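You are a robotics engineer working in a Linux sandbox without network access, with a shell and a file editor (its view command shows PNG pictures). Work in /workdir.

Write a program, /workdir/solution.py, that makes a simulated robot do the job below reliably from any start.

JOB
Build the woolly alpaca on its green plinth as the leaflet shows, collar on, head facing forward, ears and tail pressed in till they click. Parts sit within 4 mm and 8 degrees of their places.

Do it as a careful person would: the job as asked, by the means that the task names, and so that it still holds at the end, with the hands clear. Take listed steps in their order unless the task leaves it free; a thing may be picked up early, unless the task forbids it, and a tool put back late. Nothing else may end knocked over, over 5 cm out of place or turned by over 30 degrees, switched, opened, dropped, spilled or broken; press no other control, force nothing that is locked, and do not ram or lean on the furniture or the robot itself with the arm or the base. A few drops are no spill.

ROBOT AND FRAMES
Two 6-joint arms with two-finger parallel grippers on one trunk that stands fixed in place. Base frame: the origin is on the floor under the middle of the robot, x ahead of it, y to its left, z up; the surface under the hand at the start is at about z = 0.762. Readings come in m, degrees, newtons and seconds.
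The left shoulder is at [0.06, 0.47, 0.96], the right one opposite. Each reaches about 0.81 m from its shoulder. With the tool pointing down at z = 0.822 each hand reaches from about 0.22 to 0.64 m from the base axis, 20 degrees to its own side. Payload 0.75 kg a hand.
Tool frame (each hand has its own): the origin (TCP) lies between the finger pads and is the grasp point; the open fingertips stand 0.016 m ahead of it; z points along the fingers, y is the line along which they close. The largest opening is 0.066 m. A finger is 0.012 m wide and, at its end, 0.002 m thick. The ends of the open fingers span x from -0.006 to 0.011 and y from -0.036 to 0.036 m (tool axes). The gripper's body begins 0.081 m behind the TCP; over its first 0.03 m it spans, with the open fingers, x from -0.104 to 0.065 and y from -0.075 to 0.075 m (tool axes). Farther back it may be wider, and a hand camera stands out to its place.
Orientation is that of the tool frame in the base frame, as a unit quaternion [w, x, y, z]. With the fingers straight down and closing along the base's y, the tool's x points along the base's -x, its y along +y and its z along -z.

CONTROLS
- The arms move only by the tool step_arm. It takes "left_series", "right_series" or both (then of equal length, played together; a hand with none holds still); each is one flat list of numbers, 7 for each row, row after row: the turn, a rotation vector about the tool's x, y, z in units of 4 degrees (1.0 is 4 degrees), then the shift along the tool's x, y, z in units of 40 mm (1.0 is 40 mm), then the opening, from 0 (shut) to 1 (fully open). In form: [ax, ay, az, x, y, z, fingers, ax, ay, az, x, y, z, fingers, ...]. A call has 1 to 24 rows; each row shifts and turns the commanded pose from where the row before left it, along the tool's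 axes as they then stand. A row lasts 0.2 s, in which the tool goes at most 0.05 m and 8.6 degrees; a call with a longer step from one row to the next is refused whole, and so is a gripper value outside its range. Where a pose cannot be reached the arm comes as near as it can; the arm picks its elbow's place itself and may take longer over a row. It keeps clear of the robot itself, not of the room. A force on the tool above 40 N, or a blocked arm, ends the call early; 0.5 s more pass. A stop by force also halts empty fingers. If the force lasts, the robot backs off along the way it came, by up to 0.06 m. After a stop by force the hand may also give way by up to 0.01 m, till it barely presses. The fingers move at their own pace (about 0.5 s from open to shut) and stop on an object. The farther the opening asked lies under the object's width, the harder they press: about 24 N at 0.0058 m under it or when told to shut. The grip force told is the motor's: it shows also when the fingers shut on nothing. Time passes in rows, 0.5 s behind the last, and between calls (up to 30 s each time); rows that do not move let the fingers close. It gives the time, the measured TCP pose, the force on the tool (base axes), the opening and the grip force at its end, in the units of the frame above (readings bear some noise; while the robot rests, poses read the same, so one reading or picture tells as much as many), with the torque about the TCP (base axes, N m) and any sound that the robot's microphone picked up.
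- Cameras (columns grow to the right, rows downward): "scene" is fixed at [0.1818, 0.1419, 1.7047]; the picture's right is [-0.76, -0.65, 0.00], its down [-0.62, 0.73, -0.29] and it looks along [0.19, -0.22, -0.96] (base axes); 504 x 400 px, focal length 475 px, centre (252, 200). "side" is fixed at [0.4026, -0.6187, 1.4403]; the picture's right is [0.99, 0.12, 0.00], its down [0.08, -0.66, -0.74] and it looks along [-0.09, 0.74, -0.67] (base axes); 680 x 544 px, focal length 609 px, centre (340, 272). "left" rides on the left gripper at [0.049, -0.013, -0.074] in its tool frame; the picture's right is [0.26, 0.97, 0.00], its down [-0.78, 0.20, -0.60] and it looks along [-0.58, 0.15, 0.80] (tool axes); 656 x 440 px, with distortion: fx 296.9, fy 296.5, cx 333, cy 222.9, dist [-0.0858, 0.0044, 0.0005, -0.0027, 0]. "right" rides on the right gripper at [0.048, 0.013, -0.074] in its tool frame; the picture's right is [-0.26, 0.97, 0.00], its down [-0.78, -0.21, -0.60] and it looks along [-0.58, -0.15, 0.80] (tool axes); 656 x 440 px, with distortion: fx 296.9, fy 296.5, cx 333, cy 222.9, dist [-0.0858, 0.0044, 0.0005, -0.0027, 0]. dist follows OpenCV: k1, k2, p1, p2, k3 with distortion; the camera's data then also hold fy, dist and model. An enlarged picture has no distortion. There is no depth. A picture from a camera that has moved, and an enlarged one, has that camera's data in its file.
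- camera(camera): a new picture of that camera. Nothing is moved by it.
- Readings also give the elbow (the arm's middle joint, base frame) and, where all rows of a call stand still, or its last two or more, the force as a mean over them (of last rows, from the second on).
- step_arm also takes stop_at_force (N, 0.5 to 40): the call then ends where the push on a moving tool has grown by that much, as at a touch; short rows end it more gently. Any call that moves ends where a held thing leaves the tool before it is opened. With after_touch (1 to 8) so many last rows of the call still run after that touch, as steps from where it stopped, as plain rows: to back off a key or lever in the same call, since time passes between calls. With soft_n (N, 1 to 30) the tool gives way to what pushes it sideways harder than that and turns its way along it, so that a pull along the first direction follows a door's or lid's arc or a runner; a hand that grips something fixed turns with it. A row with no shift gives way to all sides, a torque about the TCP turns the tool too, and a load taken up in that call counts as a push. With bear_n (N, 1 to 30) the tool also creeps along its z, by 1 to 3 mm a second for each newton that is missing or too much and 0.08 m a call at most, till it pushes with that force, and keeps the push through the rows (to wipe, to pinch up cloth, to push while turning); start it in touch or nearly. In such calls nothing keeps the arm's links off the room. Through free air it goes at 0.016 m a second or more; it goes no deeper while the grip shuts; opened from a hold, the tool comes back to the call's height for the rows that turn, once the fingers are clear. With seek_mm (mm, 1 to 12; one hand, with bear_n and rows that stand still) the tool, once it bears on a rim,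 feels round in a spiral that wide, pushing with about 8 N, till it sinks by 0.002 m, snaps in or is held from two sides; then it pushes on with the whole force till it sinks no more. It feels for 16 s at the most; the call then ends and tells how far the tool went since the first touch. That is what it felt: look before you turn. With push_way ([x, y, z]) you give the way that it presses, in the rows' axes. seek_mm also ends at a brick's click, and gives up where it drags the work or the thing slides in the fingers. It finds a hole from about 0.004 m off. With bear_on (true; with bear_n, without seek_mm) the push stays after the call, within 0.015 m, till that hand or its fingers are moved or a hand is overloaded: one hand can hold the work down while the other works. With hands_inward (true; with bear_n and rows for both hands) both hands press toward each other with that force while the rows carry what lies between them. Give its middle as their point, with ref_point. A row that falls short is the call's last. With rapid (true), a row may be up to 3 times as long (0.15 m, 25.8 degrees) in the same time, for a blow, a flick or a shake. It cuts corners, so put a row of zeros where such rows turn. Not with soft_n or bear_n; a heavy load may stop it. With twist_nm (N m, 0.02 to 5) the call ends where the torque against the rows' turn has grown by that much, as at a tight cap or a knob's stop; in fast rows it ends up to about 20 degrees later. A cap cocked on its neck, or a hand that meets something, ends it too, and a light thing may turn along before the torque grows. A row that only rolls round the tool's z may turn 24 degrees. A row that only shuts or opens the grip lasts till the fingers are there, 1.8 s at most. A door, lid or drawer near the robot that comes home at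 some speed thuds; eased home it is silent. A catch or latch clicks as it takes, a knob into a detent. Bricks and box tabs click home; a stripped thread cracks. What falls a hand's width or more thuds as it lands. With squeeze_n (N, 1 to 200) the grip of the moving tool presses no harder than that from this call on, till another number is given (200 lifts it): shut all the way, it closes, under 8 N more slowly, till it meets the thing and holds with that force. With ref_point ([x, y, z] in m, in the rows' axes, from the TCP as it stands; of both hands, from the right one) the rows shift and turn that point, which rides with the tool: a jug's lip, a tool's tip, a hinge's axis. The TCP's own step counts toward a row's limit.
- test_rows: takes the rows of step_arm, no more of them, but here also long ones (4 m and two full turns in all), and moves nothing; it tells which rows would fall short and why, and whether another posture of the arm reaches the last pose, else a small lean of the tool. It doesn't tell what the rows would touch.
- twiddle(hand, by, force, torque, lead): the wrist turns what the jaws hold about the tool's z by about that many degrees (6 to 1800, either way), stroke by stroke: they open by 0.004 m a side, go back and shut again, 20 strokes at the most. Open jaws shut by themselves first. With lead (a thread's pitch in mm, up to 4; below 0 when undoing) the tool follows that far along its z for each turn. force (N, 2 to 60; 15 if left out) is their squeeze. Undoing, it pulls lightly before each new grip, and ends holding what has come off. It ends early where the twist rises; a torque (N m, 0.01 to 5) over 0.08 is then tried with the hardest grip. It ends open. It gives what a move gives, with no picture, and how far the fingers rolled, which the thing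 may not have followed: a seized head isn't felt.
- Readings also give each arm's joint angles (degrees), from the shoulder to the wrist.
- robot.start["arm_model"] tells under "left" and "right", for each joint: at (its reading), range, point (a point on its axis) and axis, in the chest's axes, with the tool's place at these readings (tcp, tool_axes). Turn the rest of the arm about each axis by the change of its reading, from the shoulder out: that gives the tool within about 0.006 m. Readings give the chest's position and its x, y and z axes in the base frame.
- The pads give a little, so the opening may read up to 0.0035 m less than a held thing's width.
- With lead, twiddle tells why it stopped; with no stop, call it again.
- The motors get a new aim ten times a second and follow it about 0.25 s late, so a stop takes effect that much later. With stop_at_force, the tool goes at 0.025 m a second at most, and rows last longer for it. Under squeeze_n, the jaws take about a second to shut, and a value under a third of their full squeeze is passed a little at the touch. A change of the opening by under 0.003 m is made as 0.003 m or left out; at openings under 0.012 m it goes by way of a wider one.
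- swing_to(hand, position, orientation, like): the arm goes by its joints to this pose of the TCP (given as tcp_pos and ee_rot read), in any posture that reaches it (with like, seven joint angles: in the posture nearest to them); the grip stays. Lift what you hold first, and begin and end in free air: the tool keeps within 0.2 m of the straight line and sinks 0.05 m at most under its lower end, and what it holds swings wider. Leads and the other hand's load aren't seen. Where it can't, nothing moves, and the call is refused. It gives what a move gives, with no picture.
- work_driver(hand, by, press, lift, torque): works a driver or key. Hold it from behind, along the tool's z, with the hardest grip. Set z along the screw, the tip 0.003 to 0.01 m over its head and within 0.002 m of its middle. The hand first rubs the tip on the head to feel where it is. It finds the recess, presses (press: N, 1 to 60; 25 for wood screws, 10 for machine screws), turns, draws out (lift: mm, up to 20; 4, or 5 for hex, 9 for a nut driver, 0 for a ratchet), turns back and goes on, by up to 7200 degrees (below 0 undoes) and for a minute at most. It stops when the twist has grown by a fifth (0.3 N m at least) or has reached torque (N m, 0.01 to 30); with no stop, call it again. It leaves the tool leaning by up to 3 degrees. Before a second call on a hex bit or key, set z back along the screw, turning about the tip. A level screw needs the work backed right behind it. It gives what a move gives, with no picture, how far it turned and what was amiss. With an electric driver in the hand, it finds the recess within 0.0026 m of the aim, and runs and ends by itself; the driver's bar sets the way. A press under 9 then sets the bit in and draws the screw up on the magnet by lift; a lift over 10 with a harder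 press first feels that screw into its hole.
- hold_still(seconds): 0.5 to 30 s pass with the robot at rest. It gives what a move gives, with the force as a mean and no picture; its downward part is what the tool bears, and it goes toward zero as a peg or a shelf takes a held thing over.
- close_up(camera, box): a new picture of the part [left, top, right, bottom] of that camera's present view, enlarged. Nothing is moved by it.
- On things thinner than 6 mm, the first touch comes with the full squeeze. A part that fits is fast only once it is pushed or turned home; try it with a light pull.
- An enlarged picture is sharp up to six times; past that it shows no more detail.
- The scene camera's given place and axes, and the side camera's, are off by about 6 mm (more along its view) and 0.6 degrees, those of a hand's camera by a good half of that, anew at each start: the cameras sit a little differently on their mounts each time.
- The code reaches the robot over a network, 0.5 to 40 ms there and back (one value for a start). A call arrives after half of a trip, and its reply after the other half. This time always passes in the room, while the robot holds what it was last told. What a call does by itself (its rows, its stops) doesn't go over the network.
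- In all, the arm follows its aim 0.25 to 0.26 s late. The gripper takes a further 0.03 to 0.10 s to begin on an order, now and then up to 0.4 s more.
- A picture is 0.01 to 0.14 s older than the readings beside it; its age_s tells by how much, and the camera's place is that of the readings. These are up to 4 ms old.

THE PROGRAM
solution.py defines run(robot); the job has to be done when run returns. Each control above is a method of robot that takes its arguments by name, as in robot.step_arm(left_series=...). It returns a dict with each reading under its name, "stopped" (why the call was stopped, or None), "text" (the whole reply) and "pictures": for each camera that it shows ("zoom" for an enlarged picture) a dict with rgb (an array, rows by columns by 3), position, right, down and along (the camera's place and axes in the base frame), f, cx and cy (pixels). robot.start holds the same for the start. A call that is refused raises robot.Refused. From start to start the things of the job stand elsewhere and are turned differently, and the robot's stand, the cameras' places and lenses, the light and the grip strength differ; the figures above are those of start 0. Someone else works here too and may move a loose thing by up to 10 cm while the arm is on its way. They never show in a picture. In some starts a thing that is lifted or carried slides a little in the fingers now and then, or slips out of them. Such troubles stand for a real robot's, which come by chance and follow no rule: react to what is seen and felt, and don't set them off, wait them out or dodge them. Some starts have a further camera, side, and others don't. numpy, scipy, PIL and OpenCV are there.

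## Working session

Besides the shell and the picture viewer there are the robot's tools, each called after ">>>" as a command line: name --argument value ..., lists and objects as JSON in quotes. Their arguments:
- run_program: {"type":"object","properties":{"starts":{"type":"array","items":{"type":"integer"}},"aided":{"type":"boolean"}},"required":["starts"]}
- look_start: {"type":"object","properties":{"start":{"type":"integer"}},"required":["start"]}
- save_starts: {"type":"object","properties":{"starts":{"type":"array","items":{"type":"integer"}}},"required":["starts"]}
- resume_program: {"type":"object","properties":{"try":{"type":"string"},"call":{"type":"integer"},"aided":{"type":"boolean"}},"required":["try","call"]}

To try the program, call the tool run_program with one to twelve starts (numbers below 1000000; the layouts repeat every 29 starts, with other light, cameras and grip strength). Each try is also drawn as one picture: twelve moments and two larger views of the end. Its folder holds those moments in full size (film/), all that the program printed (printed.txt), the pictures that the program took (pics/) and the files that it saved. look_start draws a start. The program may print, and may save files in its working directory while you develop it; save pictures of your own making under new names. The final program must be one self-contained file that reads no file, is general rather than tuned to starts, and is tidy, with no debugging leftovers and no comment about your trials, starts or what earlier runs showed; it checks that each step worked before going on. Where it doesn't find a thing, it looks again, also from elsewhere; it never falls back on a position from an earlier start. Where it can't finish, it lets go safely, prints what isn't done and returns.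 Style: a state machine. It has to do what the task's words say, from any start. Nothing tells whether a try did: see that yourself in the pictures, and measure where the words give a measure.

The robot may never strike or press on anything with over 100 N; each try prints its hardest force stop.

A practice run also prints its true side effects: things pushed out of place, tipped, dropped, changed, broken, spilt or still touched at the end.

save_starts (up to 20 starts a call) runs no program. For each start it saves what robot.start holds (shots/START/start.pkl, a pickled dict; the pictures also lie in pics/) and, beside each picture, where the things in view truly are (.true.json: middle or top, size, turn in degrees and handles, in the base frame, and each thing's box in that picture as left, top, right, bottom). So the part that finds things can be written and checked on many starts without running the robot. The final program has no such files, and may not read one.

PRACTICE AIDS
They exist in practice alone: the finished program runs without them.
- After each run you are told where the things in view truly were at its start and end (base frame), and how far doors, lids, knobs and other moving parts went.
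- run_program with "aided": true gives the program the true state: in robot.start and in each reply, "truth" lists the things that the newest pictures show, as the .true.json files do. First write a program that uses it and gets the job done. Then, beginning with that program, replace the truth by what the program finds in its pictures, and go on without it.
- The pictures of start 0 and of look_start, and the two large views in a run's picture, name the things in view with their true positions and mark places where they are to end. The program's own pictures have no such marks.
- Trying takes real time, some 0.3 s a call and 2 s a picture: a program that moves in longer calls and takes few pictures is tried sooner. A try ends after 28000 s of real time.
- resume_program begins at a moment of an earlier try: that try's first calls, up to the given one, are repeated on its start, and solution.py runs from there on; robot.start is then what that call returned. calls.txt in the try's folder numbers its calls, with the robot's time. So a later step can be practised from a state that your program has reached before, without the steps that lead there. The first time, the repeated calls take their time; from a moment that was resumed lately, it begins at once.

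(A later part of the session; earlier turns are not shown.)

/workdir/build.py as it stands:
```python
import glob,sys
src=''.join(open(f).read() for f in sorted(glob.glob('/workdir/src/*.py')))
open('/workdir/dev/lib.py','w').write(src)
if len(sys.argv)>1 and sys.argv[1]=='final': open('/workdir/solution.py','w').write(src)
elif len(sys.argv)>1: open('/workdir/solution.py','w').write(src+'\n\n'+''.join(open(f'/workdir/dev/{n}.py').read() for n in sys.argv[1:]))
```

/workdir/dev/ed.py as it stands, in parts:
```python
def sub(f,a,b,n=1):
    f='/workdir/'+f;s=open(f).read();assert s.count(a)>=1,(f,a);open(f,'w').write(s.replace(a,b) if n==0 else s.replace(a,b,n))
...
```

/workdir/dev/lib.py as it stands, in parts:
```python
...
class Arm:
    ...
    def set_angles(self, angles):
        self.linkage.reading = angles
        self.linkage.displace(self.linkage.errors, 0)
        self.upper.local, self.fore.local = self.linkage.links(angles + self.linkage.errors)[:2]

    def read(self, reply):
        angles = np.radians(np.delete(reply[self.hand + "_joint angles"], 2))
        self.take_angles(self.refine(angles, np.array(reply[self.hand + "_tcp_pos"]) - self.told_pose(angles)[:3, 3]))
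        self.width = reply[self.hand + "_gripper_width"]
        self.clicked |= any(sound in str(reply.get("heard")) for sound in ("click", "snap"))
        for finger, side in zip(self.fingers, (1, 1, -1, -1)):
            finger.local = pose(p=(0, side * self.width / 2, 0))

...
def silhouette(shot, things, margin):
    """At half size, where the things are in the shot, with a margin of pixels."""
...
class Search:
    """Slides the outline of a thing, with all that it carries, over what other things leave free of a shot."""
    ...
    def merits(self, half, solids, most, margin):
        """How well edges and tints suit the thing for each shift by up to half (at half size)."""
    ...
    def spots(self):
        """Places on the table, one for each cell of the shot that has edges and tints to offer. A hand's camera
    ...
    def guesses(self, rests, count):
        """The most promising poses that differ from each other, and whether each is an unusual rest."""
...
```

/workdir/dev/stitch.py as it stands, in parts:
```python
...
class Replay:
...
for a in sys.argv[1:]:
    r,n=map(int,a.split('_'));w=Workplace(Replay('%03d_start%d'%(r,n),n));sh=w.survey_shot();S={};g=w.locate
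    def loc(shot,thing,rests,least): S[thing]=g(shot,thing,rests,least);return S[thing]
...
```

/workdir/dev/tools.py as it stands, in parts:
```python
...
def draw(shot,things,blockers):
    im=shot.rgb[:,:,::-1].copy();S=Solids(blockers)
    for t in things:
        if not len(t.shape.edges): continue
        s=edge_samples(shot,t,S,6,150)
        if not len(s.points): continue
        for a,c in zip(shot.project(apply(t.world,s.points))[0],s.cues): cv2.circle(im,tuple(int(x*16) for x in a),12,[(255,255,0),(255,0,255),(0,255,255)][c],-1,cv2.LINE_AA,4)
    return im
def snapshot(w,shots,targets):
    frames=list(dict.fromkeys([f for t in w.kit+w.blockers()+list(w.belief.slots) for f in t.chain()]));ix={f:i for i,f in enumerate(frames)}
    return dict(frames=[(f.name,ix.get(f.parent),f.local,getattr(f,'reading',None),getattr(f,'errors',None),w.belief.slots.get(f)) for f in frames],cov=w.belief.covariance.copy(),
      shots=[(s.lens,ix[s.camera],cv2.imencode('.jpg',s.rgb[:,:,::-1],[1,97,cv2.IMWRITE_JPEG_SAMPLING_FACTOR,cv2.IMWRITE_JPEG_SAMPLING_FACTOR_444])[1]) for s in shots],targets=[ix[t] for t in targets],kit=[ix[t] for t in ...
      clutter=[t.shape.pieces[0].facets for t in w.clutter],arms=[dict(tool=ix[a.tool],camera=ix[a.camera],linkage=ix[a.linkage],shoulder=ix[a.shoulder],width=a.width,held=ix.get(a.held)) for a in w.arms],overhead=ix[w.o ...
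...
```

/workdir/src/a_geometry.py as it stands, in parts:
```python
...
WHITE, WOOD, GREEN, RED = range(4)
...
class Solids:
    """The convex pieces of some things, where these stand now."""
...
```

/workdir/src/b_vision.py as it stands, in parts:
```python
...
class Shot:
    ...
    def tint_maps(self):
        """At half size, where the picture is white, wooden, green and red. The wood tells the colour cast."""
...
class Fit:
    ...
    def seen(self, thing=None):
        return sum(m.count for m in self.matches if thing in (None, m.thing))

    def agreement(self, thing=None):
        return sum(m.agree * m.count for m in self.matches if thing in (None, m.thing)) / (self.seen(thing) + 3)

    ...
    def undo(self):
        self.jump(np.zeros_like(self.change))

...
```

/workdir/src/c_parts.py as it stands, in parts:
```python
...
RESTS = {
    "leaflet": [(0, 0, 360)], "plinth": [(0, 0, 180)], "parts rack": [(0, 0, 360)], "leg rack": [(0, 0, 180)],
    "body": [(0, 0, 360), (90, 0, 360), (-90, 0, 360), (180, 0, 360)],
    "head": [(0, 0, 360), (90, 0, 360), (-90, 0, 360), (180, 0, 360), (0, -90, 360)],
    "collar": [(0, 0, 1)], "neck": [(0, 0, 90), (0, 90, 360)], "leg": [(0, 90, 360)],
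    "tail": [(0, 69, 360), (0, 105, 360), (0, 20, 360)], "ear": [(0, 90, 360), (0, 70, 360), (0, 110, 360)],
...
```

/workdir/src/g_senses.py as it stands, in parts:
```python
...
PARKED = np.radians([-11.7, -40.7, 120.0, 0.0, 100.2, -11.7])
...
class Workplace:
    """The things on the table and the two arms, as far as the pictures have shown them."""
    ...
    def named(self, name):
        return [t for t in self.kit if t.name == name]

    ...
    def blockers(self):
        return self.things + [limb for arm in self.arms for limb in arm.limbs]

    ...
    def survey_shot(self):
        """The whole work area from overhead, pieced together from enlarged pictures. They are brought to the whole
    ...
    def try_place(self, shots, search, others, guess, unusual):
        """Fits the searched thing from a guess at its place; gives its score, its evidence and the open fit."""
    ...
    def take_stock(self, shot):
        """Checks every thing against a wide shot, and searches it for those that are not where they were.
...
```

```bash
cd /workdir && cat dev/ed.py dev/rs.py dev/s.sh && sed -n 1,140p src/b_vision.py
```

```text
def sub(f,a,b,n=1):
    f='/workdir/'+f;s=open(f).read();assert s.count(a)>=1,(f,a);open(f,'w').write(s.replace(a,b) if n==0 else s.replace(a,b,n))
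def between(f,a,b,new):
    f='/workdir/'+f;s=open(f).read();i=s.index(a);j=s.index(b,i) if b else len(s);open(f,'w').write(s[:i]+new+s[j:])
A,B,C,D,E,F,G,H=['src/'+n+'.py' for n in 'a_geometry b_vision c_parts d_arm e_plan f_search g_senses h_job'.split()]
exec(open('/workdir/dev/meas.py').read());exec(open('/workdir/dev/truth.py').read());import time
U=np.repeat([MM,DEG],3)
class R0:
    Refused=Exception
    def __init__(s,n): s.start=pickle.load(open(f'/workdir/shots/{n%29}/start.pkl','rb'))
def restore(run,start,n):
    d=pickle.load(open(f'/workdir/runs/{run:03d}_start{start}/ov/{n:04d}.pkl','rb'));job=Job(R0(start));w=job.place
    F={}
    for i,t in zip(d['kit'],w.kit): F[i]=t
    for a,arm in zip(d['arms'],w.arms):
        for k in ('tool','camera','linkage','shoulder'): F[a[k]]=getattr(arm,k)
    F[d['overhead']]=w.overhead
    w.belief.slots={};w.belief.covariance=d['cov'].copy()
    for i,(name,par,local,reading,errors,slot) in enumerate(d['frames']):
        if i not in F: continue
        f=F[i];f.local=local;f.parent=F.get(par) if par is not None else None
        if reading is not None: f.reading,f.errors=reading,errors
        if slot is not None: w.belief.slots[f]=slot
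    for a,arm in zip(d['arms'],w.arms):
        arm.set_angles(arm.angles);arm.width=arm.opening=a['width'];arm.held=F.get(a['held'])
        for finger,side in zip(arm.fingers,(1,1,-1,-1)): finger.local=pose(p=(0,side*arm.width/2,0))
    w.lost={F[i] for i in d['lost']};w.calibrated=set(w.arms)
    for k,c in enumerate(d['clutter']):
        s=Shape();s.pieces.append(convex_piece(c.reshape(-1,3)));w.clutter.append(Frame('clutter' if k<len(d['clutter'])-4 else 'unseen',shape=s))
    shots=[Shot(dict(l,rgb=cv2.imdecode(j,1)[:,:,::-1]),F[c]) for l,c,j in d['shots']]
    for t in w.kit:
        if t.parent is not None and t.parent.name not in('tool','leg rack'):
            name,base,holes=[s for s in STEPS if s[0]==t.name][0]
            job.seated[t]=min(seats_on(name,t.parent,holes),key=lambda s:norm((s.local-t.local).ravel()*np.tile([1,1,1,100],4)))
    job.truth=d['truth']
    return job,w,shots,[F[i] for i in d['targets']]
def ov(w,shot,sc=1,crop=False): return overlay(shot,[t for t in w.things if len(t.shape.edges)],w.blockers(),sc,crop)
def snaps(run,start): return [int(f[-8:-4]) for f in sorted(glob.glob(f'/workdir/runs/{run:03d}_start{start}/ov/*.pkl'))]
#!/bin/bash
# summary of a run:  s.sh 015 [pattern]
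for d in $(ls -d /workdir/runs/$1_start* | sort -V); do python3 - $d <<'P'
import sys,re
d=sys.argv[1];o=[]
for l in open(d+'/trace.txt'):
    m=re.match(r'\[(\d+)\] (.*)',l)
    if not m: o.append(l.strip()[:150]);continue
    n,t=m.groups();w=t.split()
    if w[0]=='PLAN': o.append('|%s %s%s%s'%(n,w[1],w[2][0].upper(),'>T' if w[4]=='table' else ''))
    elif w[0]=='RESULT': o.append(('ok' if w[2]=='True' else 'BAD')+('' if w[-1]=='0' else 'm'+w[-1]))
    elif w[0]=='==' and w[1] in('SURVEY','RECOVER','GIVE_UP','INSPECT') and n!='0': o.append(w[1][:4]+n)
    elif w[0] in('HALTED','REFUSED','CRASH'): o.append(t[:70])
    elif w[0]=='REPLY': o.append(w[1] if w[2]=='None' else t[:80])
    elif w[0] in('locate','lock') and 'False' in t and 'no-'+w[1] not in o[-4:]: o.append('no-'+w[1])
    elif w[0]=='END': o.append('END%s w%d c%d'%(n,float(w[2]),float(w[4])))
print(d.split('/')[-1],' '.join(o))
P
cat $d/printed.txt | head -3
done


# ----------------------------------------------------------------------------------------------
# Fitting shapes to pictures
# ----------------------------------------------------------------------------------------------

Samples = namedtuple("Samples", "points tangents cues tolerances")
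SHAPE_ERROR = spread(0.12, 0.2)


def project(lens, T, points):
    """Pixels and depths of points (base frame) for a camera at T."""
    local = (np.reshape(points, (-1, 3)) - T[:3, 3]) @ T[:3, :3]
    flat = local[:, :2] / np.maximum(local[:, 2:], 1e-3)
    if "dist" in lens:
        k1, k2, p1, p2 = lens["dist"][:4]
        x, y = flat.T
        r2 = np.minimum(x * x + y * y, 3.0)
        gain = 1 + k1 * r2 + k2 * r2 * r2
        flat = np.c_[x * gain + 2 * p1 * x * y + p2 * (r2 + 2 * x * x),
                     y * gain + 2 * p2 * x * y + p1 * (r2 + 2 * y * y)]
    return flat * (lens["f"], lens.get("fy", lens["f"])) + (lens["cx"] - 0.5, lens["cy"] - 0.5), local[:, 2]


def edge_field(colours):
    """For each pixel, how much of an edge it is (0 to 200), and in which of 16 directions."""
    dx, dy = (cv2.Sobel(colours, cv2.CV_32F, *order, scale=0.125) for order in ((1, 0), (0, 1)))
    xx, xy, yy, total = (cv2.transform(v, np.ones((1, 3), np.float32)) for v in (dx * dx, dx * dy, dy * dy, colours))
    size, angle = cv2.cartToPolar(xx - yy, 2 * xy)
    size, level = np.sqrt(size), cv2.blur(total, (7, 7)) / 1.73 + 40
    strength = np.clip(((size - 0.6 * cv2.blur(size, (9, 9))) / level - 0.003) / 0.012, 0, 1)
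    return np.array([strength * 200, angle * (8 / math.pi) % 16], np.uint8)


class Shot:
    """One picture, with the frame of the camera that took it."""

    def __init__(self, picture, camera):
        self.camera, self.rgb = camera, np.ascontiguousarray(picture["rgb"])
        self.lens, self.focal = {k: v for k, v in picture.items() if k != "rgb"}, picture["f"]
        self.size = np.array(self.rgb.shape[1::-1])
        self.smooth = cv2.GaussianBlur(self.rgb.astype(np.float32), (0, 0), 0.9)

    def project(self, points):
        return project(self.lens, self.camera.world, points)

    def shows(self, points, margin=3):
        pixels, depth = self.project(points)
        return (depth > 0.02) & (pixels > margin).all(1) & (pixels < self.size - 1 - margin).all(1)

    def colours(self, pixels):
        grid = np.asarray(pixels, np.float32)
        return cv2.remap(self.smooth, grid, None, cv2.INTER_LINEAR, borderMode=cv2.BORDER_REPLICATE)

    @cached_property
    def edge_maps(self):
        """At half size, how plainly an edge runs in each of eight directions."""
        bands = [edge_field(self.smooth[max(top - 8, 0):top + 208])[:, 8 * (top > 0):][:, :200]
                 for top in range(0, self.size[1], 200)]
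        (strength, sector), maps = np.concatenate(bands, axis=1), []
        for k in range(8):
            gain = np.zeros(256, np.uint8)
            gain[(2 * k + np.arange(-2, 2)) % 16] = 170, 255, 255, 170
            found = cv2.dilate(cv2.multiply(strength, cv2.LUT(sector, gain), scale=1 / 255), np.ones((3, 3)))
            maps.append(cv2.GaussianBlur(cv2.resize(found, None, fx=0.5, fy=0.5, interpolation=cv2.INTER_AREA),
                                         (0, 0), 0.7))
        clutter = (np.sum(maps, axis=0, dtype=np.uint16) // 12).astype(np.uint8)
        return np.array([cv2.subtract(found, clutter) for found in maps])

    @cached_property
    def tint_maps(self):
        """At half size, where the picture is white, wooden, green and red. The wood tells the colour cast."""
        logs = np.log(cv2.resize(self.smooth, None, fx=0.5, fy=0.5, interpolation=cv2.INTER_AREA) + 4)
        level, red, blue = logs[..., 1], logs[..., 0] - logs[..., 1], logs[..., 2] - logs[..., 1]
        wood = (red > 0.06) & (red < 0.45) & (blue - red < -0.35)
        if wood.mean() > 0.05:
            red, blue = red + 0.21 - np.median(red[wood]), blue - 0.33 - np.median(blue[wood])
        bright = level > (np.median(level[wood]) if wood.any() else 4.8) - 0.25
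        return 200 * np.array([(np.abs(red) < 0.25) & (blue - red > -0.25) & bright,
                               (red > 0.05) & (red < 0.5) & (blue - red < -0.38),
                               (red < -0.2) & (blue < -0.15), red > 0.6], np.uint8)

    def on_level(self, pixels, z):
        """The points at height z that an undistorted picture shows at the pixels."""
        C = self.camera.world
        flat = (np.reshape(pixels, (-1, 2)) + 0.5 - (self.lens["cx"], self.lens["cy"])) / self.focal
        rays = np.c_[flat, np.ones(len(flat))] @ C[:3, :3].T
        return C[:3, 3] + rays * ((z - C[2, 3]) / np.minimum(rays[:, 2:], -0.05))

    def normals(self, points, tangents):
        """Pixels of edge points, their depths, and the edges' normals in the picture."""
        pixels, depth = self.project(points)
        along = self.project(points + 1e-4 * tangents)[0] - pixels
        along /= np.maximum(np.linalg.norm(along, axis=1, keepdims=True), 1e-12)
        return pixels, depth, np.c_[-along[:, 1], along[:, 0]]


def edge_samples(shot, thing, solids, spacing=5.0, most=220, margin=3):
    """Points on the thing's edges that the shot should show, in the thing's own frame.

    Vague edges get fewer. The tangents run so that the normal in the picture points out of the outline."""
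    T, eye = thing.world, shot.camera.world[:3, 3]
    edges = thing.shape.edges
    to_eye = apply(inverse(T), eye) - edges[:, :3]
    to_eye /= np.linalg.norm(to_eye, axis=1, keepdims=True)
    first, second = (np.einsum("ij,ij->i", to_eye, edges[:, k:k + 3]) for k in (6, 9))
    rim = (first > 0) != (second > 0)
    seen = rim | ((edges[:, 12] > 0) & (np.minimum(first, second) > 0.12))
    edges, flip = edges[seen], (rim & (first > 0))[seen]
    span = edges[:, 3:6] - edges[:, :3]
    depth = max(norm(eye - T[:3, 3]), 0.04)
    lengths = np.linalg.norm(np.cross(span, to_eye[seen]), axis=1) * shot.focal / depth
    lengths *= np.minimum(0.45 * MM / edges[:, 14], 1)
    ends = np.cumsum(lengths)
    if not len(ends):
        return Samples(np.zeros((0, 3)), np.zeros((0, 3)), np.zeros(0, int), np.zeros(0))
    step = max(min(spacing, 1.1 * MM * shot.focal / depth), ends[-1] / (2 * most))
    marks = np.arange(step / 2, ends[-1], step)
    k = np.searchsorted(ends, marks)
    points = edges[k, 3:6] - span[k] * ((ends[k] - marks) / lengths[k])[:, None]
    tangents = span[k] / np.linalg.norm(span[k], axis=1, keepdims=True) * np.where(flip[k], -1, 1)[:, None]
    keep = np.nonzero(shot.shows(apply(T, points), margin))[0]
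    sunken = (edges[k[keep], 12] == 2) * np.sign(edges[k[keep], 8])
    lifted = apply(T, points[keep] + np.outer(sunken, UP) * 1.2 * MM)
    keep = keep[~solids.hide(lifted, eye)]
    if len(keep) > most:
        keep = keep[np.linspace(0, len(keep) - 1, most).astype(int)]
    return Samples(points[keep], tangents[keep], edges[k[keep], 13].astype(int), edges[k[keep], 14])


def edge_candidates(shot, pixels, normals, cues, reach, keep=4):
    """The strongest edges across each sample: their offsets in pixels and their merits (0 to 1)."""
    steps = np.arange(-reach - 2, reach + 3, dtype=np.float32)
    line = pixels[:, None] + steps[None, :, None] * normals[:, None]
    along = 1.3 * np.c_[normals[:, 1], -normals[:, 0]][:, None]
    before, middle, after = (shot.colours(line + k * along) for k in (-1, 0, 1))
    colour = (before + middle + after) / 3
    slope = (colour[:, 2:] - colour[:, :-2]) / 2
    colour = colour[:, 1:-1]
    level = np.sqrt((colour * colour).sum(2))
```

```bash
cd /workdir && cat src/d_arm.py
```

```text
# ----------------------------------------------------------------------------------------------
# The arms
# ----------------------------------------------------------------------------------------------

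UPPER_ARM, FOREARM, WRIST_TO_TCP = np.array([0.05955, 0.0, 0.3]), 0.3, 0.1997
LOWEST = np.radians([-175, -104, 2, -175, -105, -175])
HIGHEST = np.radians([175, 70, 178, 175, 126, 175])
DOWN = np.diag([-1.0, 1.0, -1.0])
FULL_OPENING = 0.066
FINGERTIP = np.array([3.5, 0.0, 16.0]) * MM

STIFFNESS = np.array([60.0, 330.0, 220.0, 80.0, 100.0, 12.0])
UNMODELLED = spread(0.5, 0.13)


def finger_shapes(side):
    slices = [(16, -1.5, 8.7, 0, 1.6), (-30, -21.5, 17, 3.7, 24.5), (-47, -29, 28, 5, 27.5), (-69, -22, 16, 6, 26)]
    slices = [(z, x0, x1, side * y0, side * y1) for z, x0, x1, y0, y1 in slices]
    return Shape().boxes(*slices[:2]), Shape().boxes(*slices[1:])


def palm_shape(side):
    blocks = [(-94, -69, -22, 16, -76, 76), (-200, -90, -36, 24, -30, 30), (-140, -92, -120, -66, -23, 23),
              (-140, -116, -66, -36, -20, 20), (-100, -78, 16, 62, 13 * side - 13, 13 * side + 13)]
    shape = Shape()
    for low, high, *span in blocks:
        shape.boxes((low, *span), (high, *span))
    return shape


FINGER_SHAPES = {side: finger_shapes(side) for side in (1, -1)}
FOREARM_SHAPE = Shape().boxes((-25, -25, 25, -38, 38), (150, -25, 25, -38, 38)).boxes(
    (150, -36, 36, -40, 40), (322, -36, 36, -40, 40))
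UPPER_ARM_SHAPE = Shape().boxes((0, -25, 25, -50, 50), (310, -25, 70, -45, 45))


class Linkage(Frame):
    """From an arm's shoulder to its TCP. Its unknowns are the errors of the six joint readings."""

    def __init__(self, side, shoulder):
        super().__init__("linkage", parent=shoulder)
        self.side, self.reading, self.errors = side, np.zeros(6), np.zeros(6)

    def links(self, angles):
        """The upper arm's, forearm's and TCP's poses from the shoulder, and the joints' axes."""
        a, b, c, d, e, f = angles
        upper = rot_z(self.side * a) @ rot_y(b)
        fore = upper @ rot_y(c)
        rolled = fore @ rot_z(self.side * d)
        tool = rolled @ rot_y(e) @ rot_z(self.side * f)
        elbow = upper @ UPPER_ARM
        tcp = elbow + FOREARM * fore[:, 2] + WRIST_TO_TCP * tool[:, 2]
        axes = self.side * UP, upper[:, 1], upper[:, 1], self.side * fore[:, 2], rolled[:, 1], self.side * tool[:, 2]
        return pose(upper), pose(rolled, elbow), pose(tool, tcp), np.array(axes)

    def tcp(self, angles):
        return self.links(angles)[2]

    def jacobian(self, angles):
        """The TCP's twist for each joint, in the shoulder's axes."""
        _, fore, tool, axes = self.links(angles)
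        pivots = np.array([(0, 0, 0), (0, 0, 0), fore[:3, 3]] + [tool[:3, 3] - WRIST_TO_TCP * tool[:3, 2]] * 3)
        return np.vstack([np.cross(axes, tool[:3, 3] - pivots).T, axes.T])

    def solutions(self, T):
        """The joint angles, elbow up, that put the TCP at T from the shoulder."""
        wrist = T[:3, 3] - WRIST_TO_TCP * T[:3, 2]
        upper, kink = norm(UPPER_ARM), math.atan2(UPPER_ARM[0], UPPER_ARM[2])
        cosine = (wrist @ wrist - upper ** 2 - FOREARM ** 2) / (2 * upper * FOREARM)
        if abs(cosine) > 1:
            return []
        bend, waist = math.acos(cosine), heading(wrist)
        lean = (math.atan2(math.hypot(wrist[0], wrist[1]), wrist[2]) - kink
                - math.atan2(FOREARM * math.sin(bend), upper + FOREARM * cosine))
        M = (rot_z(waist) @ rot_y(lean + bend + kink)).T @ T[:3, :3]
        pitch = math.atan2(math.hypot(M[0, 2], M[1, 2]), M[2, 2])
        return [np.array([self.side * waist, lean, bend + kink, self.side * math.atan2(k * M[1, 2], k * M[0, 2]),
                          k * pitch, self.side * math.atan2(k * M[2, 1], -k * M[2, 0])]) for k in (1, -1)]

    def state(self):
        return self.errors

    def displace(self, state, change):
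        self.errors = state + change
        self.local = self.tcp(self.reading + self.errors)

    def change_from(self, state):
        return self.errors - state

    def lever(self, point):
        return super().lever(point) @ self.jacobian(self.reading + self.errors)


class Drive:
    """How the joints trail their commands: they sag under the arm's weight, and turn only once the command has
    crossed a slack that friction leaves. What the commands are truly off by is learnt from every free move."""

    def __init__(self, linkage):
        self.linkage, self.trim = linkage, np.zeros(12)
        self.covariance = np.diag(np.radians([0] * 6 + [0.06] * 6 + [0.03, 0.1, 0.06, 0.03, 0.04, 0.03]) ** 2)
        self.command = None

    def lose_track(self, angles):
        self.command = angles - self.lag(angles)[0]
        self.covariance[:6] = self.covariance[:, :6] = 0
        self.covariance[:6, :6] = spread(5, 0.8, self.linkage.tcp(angles)[:3, 3])

    def lag(self, angles):
        """The joints' sag, and half their slack."""
        _, fore, tool, axes = self.linkage.links(angles)
        elbow, wrist = fore[:3, 3], tool[:3, 3] - WRIST_TO_TCP * tool[:3, 2]
        hand = wrist + 0.1 * tool[:3, 2]
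        levers = elbow + wrist + hand, wrist + hand - 2 * elbow, hand - wrist, hand - wrist
        loads = np.array([0, *(cross(UP, lever) @ axis for lever, axis in zip(levers, axes[1:])), 0])
        sag = loads * (0, 0.89, 0.68, 4.6, 2.6, 0)
        slack = 0.117, max(0.315 + 0.45 * loads[1], 0.4), 0.39, 0.106, 0.175, 0.1
        return np.radians(sag) + self.trim[:6], np.maximum(np.radians(slack) + self.trim[6:], 0.03 * DEG)

    def lead(self, angles, ways):
        """The command under which joints that turn these ways (1, -1, or 0 for still) read these angles."""
        sag, slack = self.lag(angles)
        return angles - sag + ways * slack

    def urge(self, angles, ways):
        """The further lead for joints that stick, so that they already trail these ways by more than their slack."""
        sag, slack = self.lag(angles)
        return ways * np.clip(ways * (self.command + sag - angles) - slack - 0.1 * DEG, 0, 0.5 * DEG)

    def scatter(self, angles):
        """The covariance of what each move adds to the joints' aim by chance."""
        back = np.linalg.pinv(self.linkage.jacobian(angles), 0.01)
        return back @ spread(0.6, 0.13) @ back.T + np.diag(np.radians([0.05, 0.08, 0.1, 0.05, 0.05, 0.05]) ** 2)

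    def best_step(self, angles, lever, wanted):
        """The joints' step that brings lever @ step nearest to what is wanted; joints left still add no scatter."""
        scatter, best = 0.6 * self.scatter(angles), (math.inf, None)
        for free in map(np.array, itertools.product((0, 1), repeat=6)):
            used = lever * free
            step = np.linalg.solve(used.T @ used + 1e-3 * np.eye(6), used.T @ wanted)
            cost = norm(used @ step - wanted) ** 2 + np.trace(used @ scatter @ used.T)
            best = min(best, (cost, step), key=lambda pair: pair[0])
        return best[1]

    def learn(self, angles, ways, travel):
        """Takes in where a free move, travel radians long, has ended, with the joints last turning these ways."""
        self.covariance[6:12, 6:12] += np.eye(6) * (0.01 * DEG) ** 2 * (1 + min(travel / DEG, 60))
        sag, slack = self.lag(angles)
        behind = self.command + sag - angles
        ways = np.where((ways == 0) & (np.abs(behind) > slack), np.sign(behind), ways)
        offset = np.eye(6)
        offset[:3, 3:] = -skew(self.linkage.tcp(angles)[:3, 3])
        offset = np.linalg.pinv(self.linkage.jacobian(angles), 0.01) @ offset
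        turned = ways != 0
        H, surprise = np.hstack([offset, np.eye(6), -np.diag(ways)])[turned], (ways * slack - behind)[turned]
        S = H @ self.covariance @ H.T + self.scatter(angles)[np.ix_(turned, turned)]
        S += np.diag(np.maximum(surprise ** 2 - 5 * np.diag(S), 0))
        gain = self.covariance @ H.T @ np.linalg.inv(S)
        self.covariance -= gain @ S @ gain.T
        self.command, self.trim = self.command + offset @ gain[:6] @ surprise, self.trim + gain[6:] @ surprise


class Halted(Exception):
    """A move was cut short, or there is no way to make it."""


def camera_pose(picture):
    left, _, right = np.linalg.svd(np.array([picture["right"], picture["down"], picture["along"]]).T)
    return pose(left @ right, picture["position"])


class Arm:
    """One arm: where it truly is, what it was told, and how to get it somewhere despite its friction."""

    def __init__(self, robot, hand, belief):
        self.robot, self.hand, self.belief = robot, hand, belief
        side = 1 if hand == "right" else -1
        self.origin = np.array([0.06, -0.47 * side, 0.96])
        self.shoulder = Frame("shoulder", pose(p=self.origin))
        self.linkage = Linkage(side, self.shoulder)
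        self.tool = Frame("tool", parent=self.linkage, shape=palm_shape(side))
        self.fingers = [Frame("finger", parent=self.tool, shape=s) for k in (1, -1) for s in FINGER_SHAPES[k]]
        self.upper = Frame("upper arm", parent=self.shoulder, shape=UPPER_ARM_SHAPE)
        self.fore = Frame("forearm", parent=self.shoulder, shape=FOREARM_SHAPE)
        self.limbs = [self.tool, self.upper, self.fore] + self.fingers
        belief.restart(self.shoulder, spread(2.5, (0.35, 0.35, 0.05)))
        belief.restart(self.linkage, np.diag(np.radians([1.2, 0.7, 0.7, 2.2, 1.4, 1.8]) ** 2))
        belief.restart(self.tool, UNMODELLED)
        self.width = self.opening = FULL_OPENING
        self.held, self.clicked, self.failures = None, False, []
        self.read(robot.start)
        self.drive = Drive(self.linkage)
        self.drive.lose_track(self.angles)
        self.lens = {k: v for k, v in robot.start["pictures"][hand].items() if k != "rgb"}
        self.size = robot.start["pictures"][hand]["rgb"].shape[1::-1]
        self.mount = inverse(self.told_pose(self.angles)) @ camera_pose(self.lens)
        self.camera = Frame(hand, self.mount, self.tool)
        along = np.concatenate([self.mount[:3, 2] * 5 * MM, np.zeros(3)])
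        belief.restart(self.camera, spread(2.5, 0.4) + np.outer(along, along))

    @property
    def angles(self):
        return self.linkage.reading

    def told_pose(self, angles):
        return shifted(self.linkage.tcp(angles), self.origin)

    def pose_at(self, angles):
        """Where the tool truly is when the joints read these angles."""
        return self.shoulder.local @ self.linkage.tcp(angles + self.linkage.errors) @ self.tool.local

    def postures(self, T):
        """The readings, within the joints' ranges, that put the tool truly at T."""
        local = inverse(self.shoulder.local) @ T @ inverse(self.tool.local)
        found = [q - self.linkage.errors for q in self.linkage.solutions(local)]
        return [q for q in found if (q > LOWEST + 2.5 * DEG).all() and (q < HIGHEST - 2.5 * DEG).all()]

    def posture_near(self, T, angles):
        """The readings for T that continue from the angles, or None."""
        found = [q for q in self.postures(T) if np.abs(q - angles).max() < 70 * DEG]
        return min(found, key=lambda q: norm(q - angles), default=None)

    def refine(self, angles, twist):
        """Rounded angles, made to agree with a finer reading of the TCP's position or pose."""
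        jacobian = self.linkage.jacobian(angles)[:len(twist)]
        noise = np.diag(np.array([0.05 * MM] * 3 + [0.02 * DEG] * 3)[:len(twist)] / (0.05 * DEG)) ** 2
        return angles + jacobian.T @ np.linalg.solve(jacobian @ jacobian.T + noise, twist)

    def take_angles(self, angles):
        keep = math.exp(-norm(angles - self.angles) / (50 * DEG))
        self.belief.fade(self.tool, keep, (1.005 - keep ** 2) * UNMODELLED)
        self.tool.local = nudged(np.eye(4), keep * twist_between(np.eye(4), self.tool.local))
        self.set_angles(angles)

    def set_angles(self, angles):
        self.linkage.reading = angles
        self.linkage.displace(self.linkage.errors, 0)
        self.upper.local, self.fore.local = self.linkage.links(angles + self.linkage.errors)[:2]

    def read(self, reply):
        angles = np.radians(np.delete(reply[self.hand + "_joint angles"], 2))
        self.take_angles(self.refine(angles, np.array(reply[self.hand + "_tcp_pos"]) - self.told_pose(angles)[:3, 3]))
        self.width = reply[self.hand + "_gripper_width"]
        self.clicked |= any(sound in str(reply.get("heard")) for sound in ("click", "snap"))
        for finger, side in zip(self.fingers, (1, 1, -1, -1)):
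            finger.local = pose(p=(0, side * self.width / 2, 0))

    def read_picture(self, picture):
        told = camera_pose(picture) @ inverse(self.mount)
        self.take_angles(self.refine(self.angles, twist_between(self.told_pose(self.angles), told)))

    def send(self, commands):
        """Plays the joint commands, each in as few rows as it can take."""
        rows, reached = [], []
        for start, end in zip([self.drive.command] + commands, commands):
            twist = twist_between(self.linkage.tcp(start), self.linkage.tcp(end))
            length = max(norm(twist[:3]) / 0.047, norm(twist[3:]) / (8.1 * DEG), np.abs(end - start).max() / (14 * DEG))
            steps = np.linspace(start, end, 2 + int(length))
            poses = [self.linkage.tcp(q) for q in steps]
            rows += [[*(rot_log(A[:3, :3].T @ B[:3, :3]) / (4 * DEG)), *(apply(inverse(A), B[:3, 3]) / 0.04),
                      self.opening / FULL_OPENING] for A, B in zip(poses, poses[1:])]
            reached += list(steps[1:])
        for k in range(0, len(rows), 24):
            reply = self.robot.step_arm(**{self.hand + "_series": [float(v) for row in rows[k:k + 24] for v in row]})
            self.read(reply)
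            last = reached[k:k + 24][-1]
            self.drive.command = min([last] + self.linkage.solutions(self.linkage.tcp(last)),
                                     key=lambda q: norm(q - self.angles))
            if reply["stopped"] or any("out of reach" in key for key in reply):
                self.drive.lose_track(self.angles)
                raise Halted(reply["stopped"] or "out of reach")

    def pace(self, corners, speed):
        """Readings along the corners, speed metres apart at the most, easing off toward the end."""
        dense = np.vstack([np.linspace(a, b, 2 + int(np.abs(b - a).max() / (4 * DEG)))[:-1]
                           for a, b in zip(corners, corners[1:])] + [corners[-1]])
        poses = [self.linkage.tcp(q) for q in dense]
        twists = np.array([twist_between(A, B) for A, B in zip(poses, poses[1:])])
        effort = np.max([np.linalg.norm(twists[:, :3], axis=1) / speed,
                         np.linalg.norm(twists[:, 3:], axis=1) / (7.6 * DEG),
                         np.abs(np.diff(dense, axis=0)).max(1) / (10 * DEG)], axis=0)
        marks = np.concatenate([[0], np.cumsum(effort + 1e-9)])
        steps = [0.0, 0.5] + [1.0] * max(math.ceil(marks[-1] - 1.4), 0) + [0.6, 0.3]
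        when = np.cumsum(steps) * marks[-1] / sum(steps)
        return np.array([np.interp(when, marks, column) for column in dense.T]).T

    def follow(self, path, speed=0.044):
        """Goes through free air along the path of readings."""
        points = self.pace([self.angles] + path, speed)
        steps = np.diff(points, axis=0)
        ways = np.sign(steps) * (np.abs(steps) > 0.01 * DEG)
        self.send([self.drive.lead(points[0], 0.7 * ways[0])] + list(map(self.drive.lead, points[1:], ways)))
        steady = (ways[-1] == ways[-2]) & (np.abs(points[-1] - points[-3]) > 0.4 * DEG)
        self.drive.learn(self.angles, ways[-1] * steady, norm(points[-1] - points[0]))

    def line(self, shift, speed=0.03):
        """Carries the tool straight by the shift, as far as the arm reaches."""
        path, T = [self.angles], self.tool.world
        for share in np.linspace(0, 1, 2 + int(norm(shift) / 0.02))[1:]:
            angles = self.posture_near(shifted(T, share * shift), path[-1])
            if angles is None:
                break
            path.append(angles)
        self.follow(path, speed)

    def grip(self, opening):
        self.opening = min(opening, FULL_OPENING)
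        self.send([self.drive.command])

    def miss(self, goal, point):
        """The twist about the point (tool frame) that would take the tool to the goal."""
        return np.concatenate([apply(goal, point) - apply(self.tool.world, point),
                               twist_between(self.tool.world, goal)[3:]])

    def nudge(self, goal, point, push=None):
        """One short move of the point (tool frame) toward its place. Where it may touch something, push is given:
        with how many newtons it is to press down besides, or zero."""
        before, miss = self.angles, self.miss(goal, point)
        jacobian = self.linkage.lever(apply(self.tool.world, point))
        weights = 1 / np.array([0.5 * MM, 0.5 * MM, 0.8 * MM, 0.6 * DEG, 0.6 * DEG, 0.8 * DEG])
        step = self.drive.best_step(before, weights[:, None] * jacobian, weights * miss)
        if norm(step) > 3 * DEG:
            target = self.posture_near(goal, before)
            step = step * 3 * DEG / norm(step) if target is None else target - before
        more = -push * jacobian[2] / STIFFNESS if push else self.drive.urge(before, np.sign(step))
        self.send([self.drive.lead(before + step, np.sign(step)) + more])
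        if push is None:
            moved = self.angles - before
            self.drive.learn(self.angles, np.sign(moved) * (np.abs(moved) > 0.1 * DEG), norm(moved))

    def settle(self, goal, point, tolerance, stride=0.012, tries=8, push=None):
        """Brings the point (tool frame) to its place, sinking by at most stride a move; tells if it got there."""
        for _ in range(tries + int(max(-self.miss(goal, point)[2], 0) / stride)):
            miss = self.miss(goal, point)
            if norm(miss[:2]) < tolerance and abs(miss[2]) < 1.5 * tolerance and norm(miss[3:]) < 1.2 * DEG:
                return True
            sink = stride if norm(miss[:2]) < max(4 * tolerance, 3 * MM) else 0
            self.nudge(shifted(goal, max(-miss[2] - sink, 0) * UP), point, push)
            if min(sink, -miss[2]) > 7 * MM and self.miss(goal, point)[2] - miss[2] < 1.5 * MM:
                raise Halted("something is in the way")
        return norm(self.miss(goal, point)[:3]) < 2.5 * tolerance

    def rise(self, height, stride):
        """Draws the fingertips straight up in short moves, out of what they may touch."""
        start = self.tool.world
        for _ in range(3 + int(height / stride)):
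            risen = -self.miss(start, FINGERTIP)[2]
            if risen > height - MM:
                break
            self.nudge(shifted(start, min(risen + stride, height) * UP), FINGERTIP, 0)
```

```bash
cd /workdir && python3 - <<'E'
exec(open('dev/ed.py').read())
sub('dev/tools.py',"im=shot.rgb[:,:,::-1].copy();S=Solids(blockers)","im=np.clip(shot.rgb[:,:,::-1],0,255).astype(np.uint8).copy();S=Solids(blockers)")
sub('dev/tools.py',"cv2.imencode('.jpg',s.rgb[:,:,::-1],[1,97","cv2.imencode('.jpg',np.clip(s.rgb[:,:,::-1],0,255).astype(np.uint8),[1,97")
E
grep -n "rgb" dev/meas.py; python3 build.py; (time python3 dev/stitch.py 22_100 22_102 22_103 22_107) 2>&1 | tail -8 & (python3 dev/stitch.py 22_104 22_105 22_106 22_101 2>&1 | tail -8); wait
```

```text
8:    im=cv2.resize(shot.rgb[:,:,::-1],None,fx=sc,fy=sc,interpolation=cv2.INTER_CUBIC).copy();U=[]
30:    f=glob.glob(f'/workdir/runs/{run}*/pics/{k:03d}_*.png')[0];p={a:np.array(b) if isinstance(b,list) else b for a,b in json.load(open(f[:-3]+'json')).items()};p['rgb']=cv2.imread(f)[:,:,::-1];return p
22_104 leafle=0.99 plinth=0.90 body=0.93 leg ra=0.88 parts =0.77 head=0.95 collar=0.93 neck=0.79 tail=0.63 ear=0.91 ear=0.80
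22_105 leafle=0.98 plinth=0.92 body=0.94 leg ra=0.89 parts =0.55 head=0.94 collar=0.93 neck=0.93 tail(LOST)=0.00 ear=0.75 ear(BAD)=0.62
22_106 leafle=0.98 plinth=0.94 body=0.94 leg ra=0.87 parts (LOST)=0.37 head=0.96 collar(LOST)=0.00 neck=0.91 tail=0.70 ear=0.70 ear(LOST)=0.57
22_101 leafle=0.99 plinth=0.96 body=0.76 leg ra=0.86 parts =0.93 head=0.94 collar(LOST)=0.00 neck=0.95 tail=0.77 ear=0.76 ear(BAD)=0.67
22_100 leafle=0.98 plinth=0.97 body(LOST)=0.00 leg ra=0.86 parts (BAD)=0.57 head=0.93 collar=0.94 neck=0.91 tail=0.57 ear(LOST)=0.51 ear(LOST)=0.51
22_102 leafle=0.98 plinth=0.94 body(LOST)=0.00 leg ra=0.85 parts =0.88 head=0.97 collar=0.94 neck=0.95 tail=0.69 ear=0.84 ear(BAD)=0.73
22_103 leafle=0.98 plinth=0.94 body=0.94 leg ra=0.92 parts =0.93 head=0.96 collar=0.92 neck=0.95 tail=0.64 ear=0.87 ear=0.71
22_107 leafle=0.99 plinth=0.96 body(LOST)=0.00 leg ra=0.82 parts =0.89 head=0.97 collar(LOST)=0.00 neck(LOST)=0.47 tail(LOST)=0.00 ear(LOST)=0.53 ear(LOST)=0.53

real	2m35.738s
user	2m32.888s
sys	0m0.893s
```

```bash
cd /workdir && for s in 100 101 102 105 106 107; do echo == $s; grep -m 16 "locate" runs/022_start$s/trace.txt | awk '{printf "%s %s/%s/%s; ", $1,$3,$(NF-7),$(NF-6)} END {print ""}' | cut -c1-600; done; grep -m 16 "locate" runs/022_start107/trace.txt
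```

```text
== 100
[18] plinth/1/0.97; [18] body/0.97/True; [18] leg/1/0.86; [18] parts/0.93/True; [18] head/0.93/True; [18] leaflet/1/0.98; [18] collar/1/0.94; [18] neck/1/0.90; [18] tail/3/0.58; [18] ear/0.79/True; [18] ear/0.67/True; 
== 101
[13] plinth/1/0.56; [13] body/0.66/False; [13] body/4/0.66; [13] leg/1/0.71; [13] parts/0.85/True; [13] head/0.88/True; [13] leaflet/1/0.98; [13] collar/1/0.00; [13] neck/1/0.91; [13] tail/3/0.73; [13] ear/3/0.78; [13] ear/3/0.64; [13] collar/1/0.00; [43] collar/1/0.00; [45] collar/1/0.95; 
== 102
[15] plinth/1/0.95; [15] body/1/0.94; [15] leg/1/0.86; [15] parts/0.88/True; [15] head/1/0.98; [15] leaflet/1/0.99; [15] collar/1/0.94; [15] neck/0.94/True; [15] tail/3/0.72; [15] ear/3/0.83; [15] ear/0.67/True; [449] head/1/0.94; 
== 105
[15] plinth/1/0.95; [15] body/1/0.95; [15] leg/1/0.91; [15] parts/0.92/True; [15] head/1/0.95; [15] leaflet/1/0.99; [15] collar/1/0.93; [15] neck/0.92/True; [15] tail/0.58/True; [15] ear/3/0.74; [15] ear/3/0.65; [91] ear/0.63/True; 
== 106
[14] plinth/1/0.97; [14] body/1/0.94; [14] leg/1/0.86; [14] parts/0.90/True; [14] head/0.96/True; [14] leaflet/1/0.99; [14] collar/0.90/True; [14] neck/1/0.90; [14] tail/0.65/True; [14] ear/0.72/True; [14] ear/0.63/True; 
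== 107
[15] plinth/1/0.97; [15] body/1/0.93; [15] leg/1/0.83; [15] parts/0.92/True; [15] head/1/0.95; [15] leaflet/1/0.99; [15] collar/0.86/True; [15] neck/0.85/True; [15] tail/0.68/True; [15] ear/0.74/True; [15] ear/0.54/False; [15] ear/0.54/False; [41] ear/0.00/False; [43] ear/0.38/False; [45] ear/0.00/False; [47] ear/0.59/False; 
[15] locate plinth 1 0.97 True [453.  54. 762.] tilt 0
[15] locate body 1 0.93 True [375. 234. 795.] tilt 0
[15] locate leg rack 1 0.83 True [526. 205. 762.] tilt 0
[15] locate parts rack 1 0.92 True [ 468. -125.  762.] tilt 0
[15] locate head 1 0.95 True [380. -32. 781.] tilt 0
[15] locate leaflet 1 0.99 True [647.  84. 762.] tilt 0
[15] locate collar 1 0.86 True [ 342. -132.  769.] tilt 0
[15] locate neck 1 0.85 True [ 567. -179.  812.] tilt 0
[15] locate tail 3 0.68 True [ 573. -121.  774.] tilt 69
[15] locate ear 3 0.74 True [ 373. -195.  768.] tilt 90
[15] locate ear 3 0.54 False [ 0.  0. 13.] tilt 0
[15] locate ear 3 0.54 False [ 0.  0. 13.] tilt 0
[41] locate ear 3 0.00 False [ 0.  0. 13.] tilt 0
[43] locate ear 3 0.38 False [ 0.  0. 13.] tilt 0
[45] locate ear 3 0.00 False [ 0.  0. 13.] tilt 0
[47] locate ear 3 0.59 False [ 0.  0. 13.] tilt 0
```

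```bash
cd /workdir && diff old/src_022/g_senses.py src/g_senses.py; python3 - <<'E'
exec(open('dev/ed.py').read())
sub('dev/stitch.py',"sh=w.survey_shot();","[x.set_angles(PARKED) for x in w.arms];sh=w.survey_shot();")
E
(time python3 dev/stitch.py 22_100 22_102 22_107) 2>&1 | tail -8 & (python3 dev/stitch.py 22_105 22_106 22_101 2>&1 | tail -8); wait
```

```text
10,14c10
< KIT = ("plinth", "body", "leg rack", "parts rack", "head", "leaflet", "collar", "neck", "tail", "ear", "ear")
< 
< 
< def middle(thing):
<     return apply(thing.world, (thing.shape.corners.min(0) + thing.shape.corners.max(0)) / 2)
---
> KIT = ("leaflet", "plinth", "body", "leg rack", "parts rack", "head", "collar", "neck", "tail", "ear", "ear")
92c88,89
<         """The whole work area from overhead, pieced together from enlarged pictures of one exposure."""
---
>         """The whole work area from overhead, pieced together from enlarged pictures. They are brought to the whole
>         picture's exposure, but keep the highlights that are blown out in it."""
97c94
<         rgb = cv2.resize(whole, None, fx=ENLARGED, fy=ENLARGED, interpolation=cv2.INTER_CUBIC)
---
>         rgb = np.float32(cv2.resize(whole, None, fx=ENLARGED, fy=ENLARGED, interpolation=cv2.INTER_CUBIC))
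102,104c99,102
<             patch = rgb[top:top + self.size[1], left:left + self.size[0]]
<             gain = cv2.blur(patch + np.float32(2), (25, 25)) / cv2.blur(picture["rgb"] + np.float32(2), (25, 25))
<             patch[:] = np.clip(picture["rgb"] * gain, 0, 255)
---
>             patch, sharp = rgb[top:top + self.size[1], left:left + self.size[0]], np.float32(picture["rgb"])
>             fair = np.maximum(patch, sharp) < 240
>             sharp *= (patch[fair].sum() + 1) / (sharp[fair].sum() + 1)
>             patch[:] = sharp * cv2.blur(patch + 2, (25, 25)) / cv2.blur(np.minimum(sharp, 255) + 2, (25, 25))
22_105 leafle=0.98 plinth=0.92 body=0.94 leg ra=0.89 parts =0.92 head=0.94 collar=0.93 neck=0.92 tail=0.65 ear=0.75 ear=0.62
22_106 leafle=0.98 plinth=0.91 body=0.94 leg ra=0.84 parts =0.90 head=0.95 collar=0.91 neck=0.90 tail=0.66 ear=0.70 ear=0.68
22_101 leafle=0.99 plinth=0.93 body=0.76 leg ra=0.86 parts =0.92 head=0.96 collar(LOST)=0.00 neck=0.94 tail=0.72 ear=0.76 ear=0.61
22_100 leafle=0.98 plinth=0.92 body=0.96 leg ra=0.84 parts =0.93 head=0.93 collar=0.93 neck=0.92 tail=0.51 ear=0.79 ear=0.68
22_102 leafle=0.98 plinth=0.94 body=0.94 leg ra=0.85 parts =0.88 head=0.97 collar=0.95 neck=0.94 tail=0.70 ear=0.84 ear=0.67
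22_107 leafle=0.99 plinth=0.96 body=0.93 leg ra=0.82 parts =0.91 head=0.95 collar=0.88 neck=0.85 tail=0.66 ear=0.75 ear(LOST)=0.53

real	1m28.564s
user	1m25.831s
sys	0m0.547s
```

```bash
cd /workdir && cat > dev/c1.py <<'E'
import sys
sys.argv=sys.argv[:1]
exec(open('/workdir/dev/stitch.py').read())
w=Workplace(Replay('022_start101',101));[x.set_angles(PARKED) for x in w.arms];sh=w.survey_shot();w.take_stock(sh)
im=np.clip(sh.rgb[:,:,::-1]*0.75,0,255).astype(np.uint8).copy()
for c in w.clutter:
    m=silhouette(sh,[c],0).astype(np.uint8)
    for k in cv2.findContours(m,cv2.RETR_EXTERNAL,cv2.CHAIN_APPROX_NONE)[0]: cv2.polylines(im,[k*2],True,(255,0,0),3)
cv2.imwrite('/workdir/m.png',cv2.resize(im,None,fx=.5,fy=.5,interpolation=cv2.INTER_AREA))
E
python3 dev/c1.py
```

```text
(no output)
```

View /workdir/m.png

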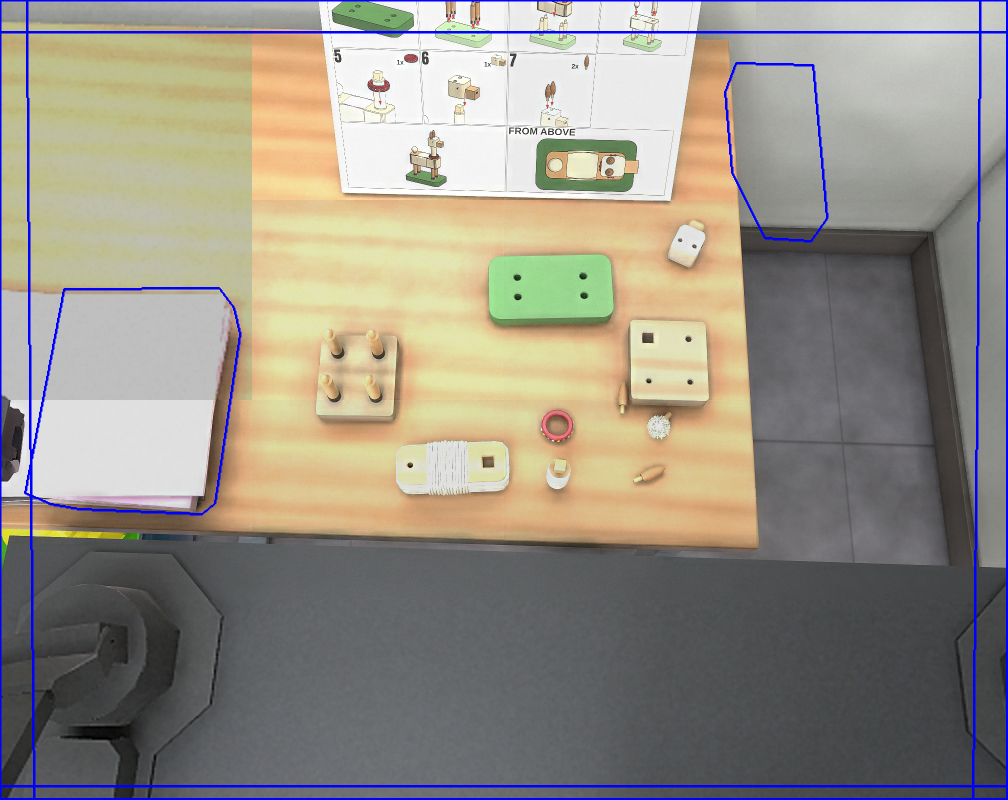

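```bash
cd /workdir && cat >> dev/c1.py <<'E'
logs=np.log(cv2.resize(sh.smooth,None,fx=.5,fy=.5,interpolation=cv2.INTER_AREA)+4)
level, red, blue = logs[..., 1], logs[..., 0] - logs[..., 1], logs[..., 2] - logs[..., 1]
wood = (red > 0.06) & (red < 0.45) & (blue - red < -0.35)
print(wood.mean(),np.median(red[wood]),np.median(blue[wood]))
print((sh.tint_maps[RED][405:445,537:577]>0).sum());print(red[425,537:577].round(2));print(np.exp(logs[425,537:548]).round())
t=w.named('collar')[0];others=[x for x in w.blockers() if x is not t]
s=Search(sh,[t],others);print(list(s.spots()))
for g in s.guesses(RESTS['collar'],5):
    sc,ev,fit=w.try_place([sh],s,others,*g);print(g[0][:3,3],sc,ev,fit.agreement(),fit.seen(),[float(v[0,0]) for v in s.merits(0,Solids(others+[t]),200,3)]);fit.undo()
E
python3 dev/c1.py
```

```text
0.18852058531746033 0.17857838 -0.30500603
333
[0.11 0.13 0.13 0.1  0.43 0.75 0.55 0.52 0.64 0.63 0.21 0.14 0.17 0.2  0.21 0.22 0.24 0.25 0.25 0.25 0.25 0.25 0.25 0.25 0.25 0.23 0.22 0.21 0.19 0.18 0.45 0.82 0.64 0.54 0.57 0.68 0.26 0.14 0.15
 0.15]
[[292. 263. 204.]
 [285. 250. 193.]
 [267. 236. 186.]
 [244. 220. 199.]
 [250. 162. 169.]
 [285. 135. 147.]
 [308. 178. 190.]
 [314. 187. 199.]
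 [286. 150. 158.]
 [218. 116. 106.]
 [174. 140. 111.]]
[array([ 0.29, -0.01,  0.76])]
[0.33 0.02 0.76] 0.208671379159327 -21.717823130480472 0.8795377040736524 179 [0.6929609179496765, 0.22499999403953552]
```

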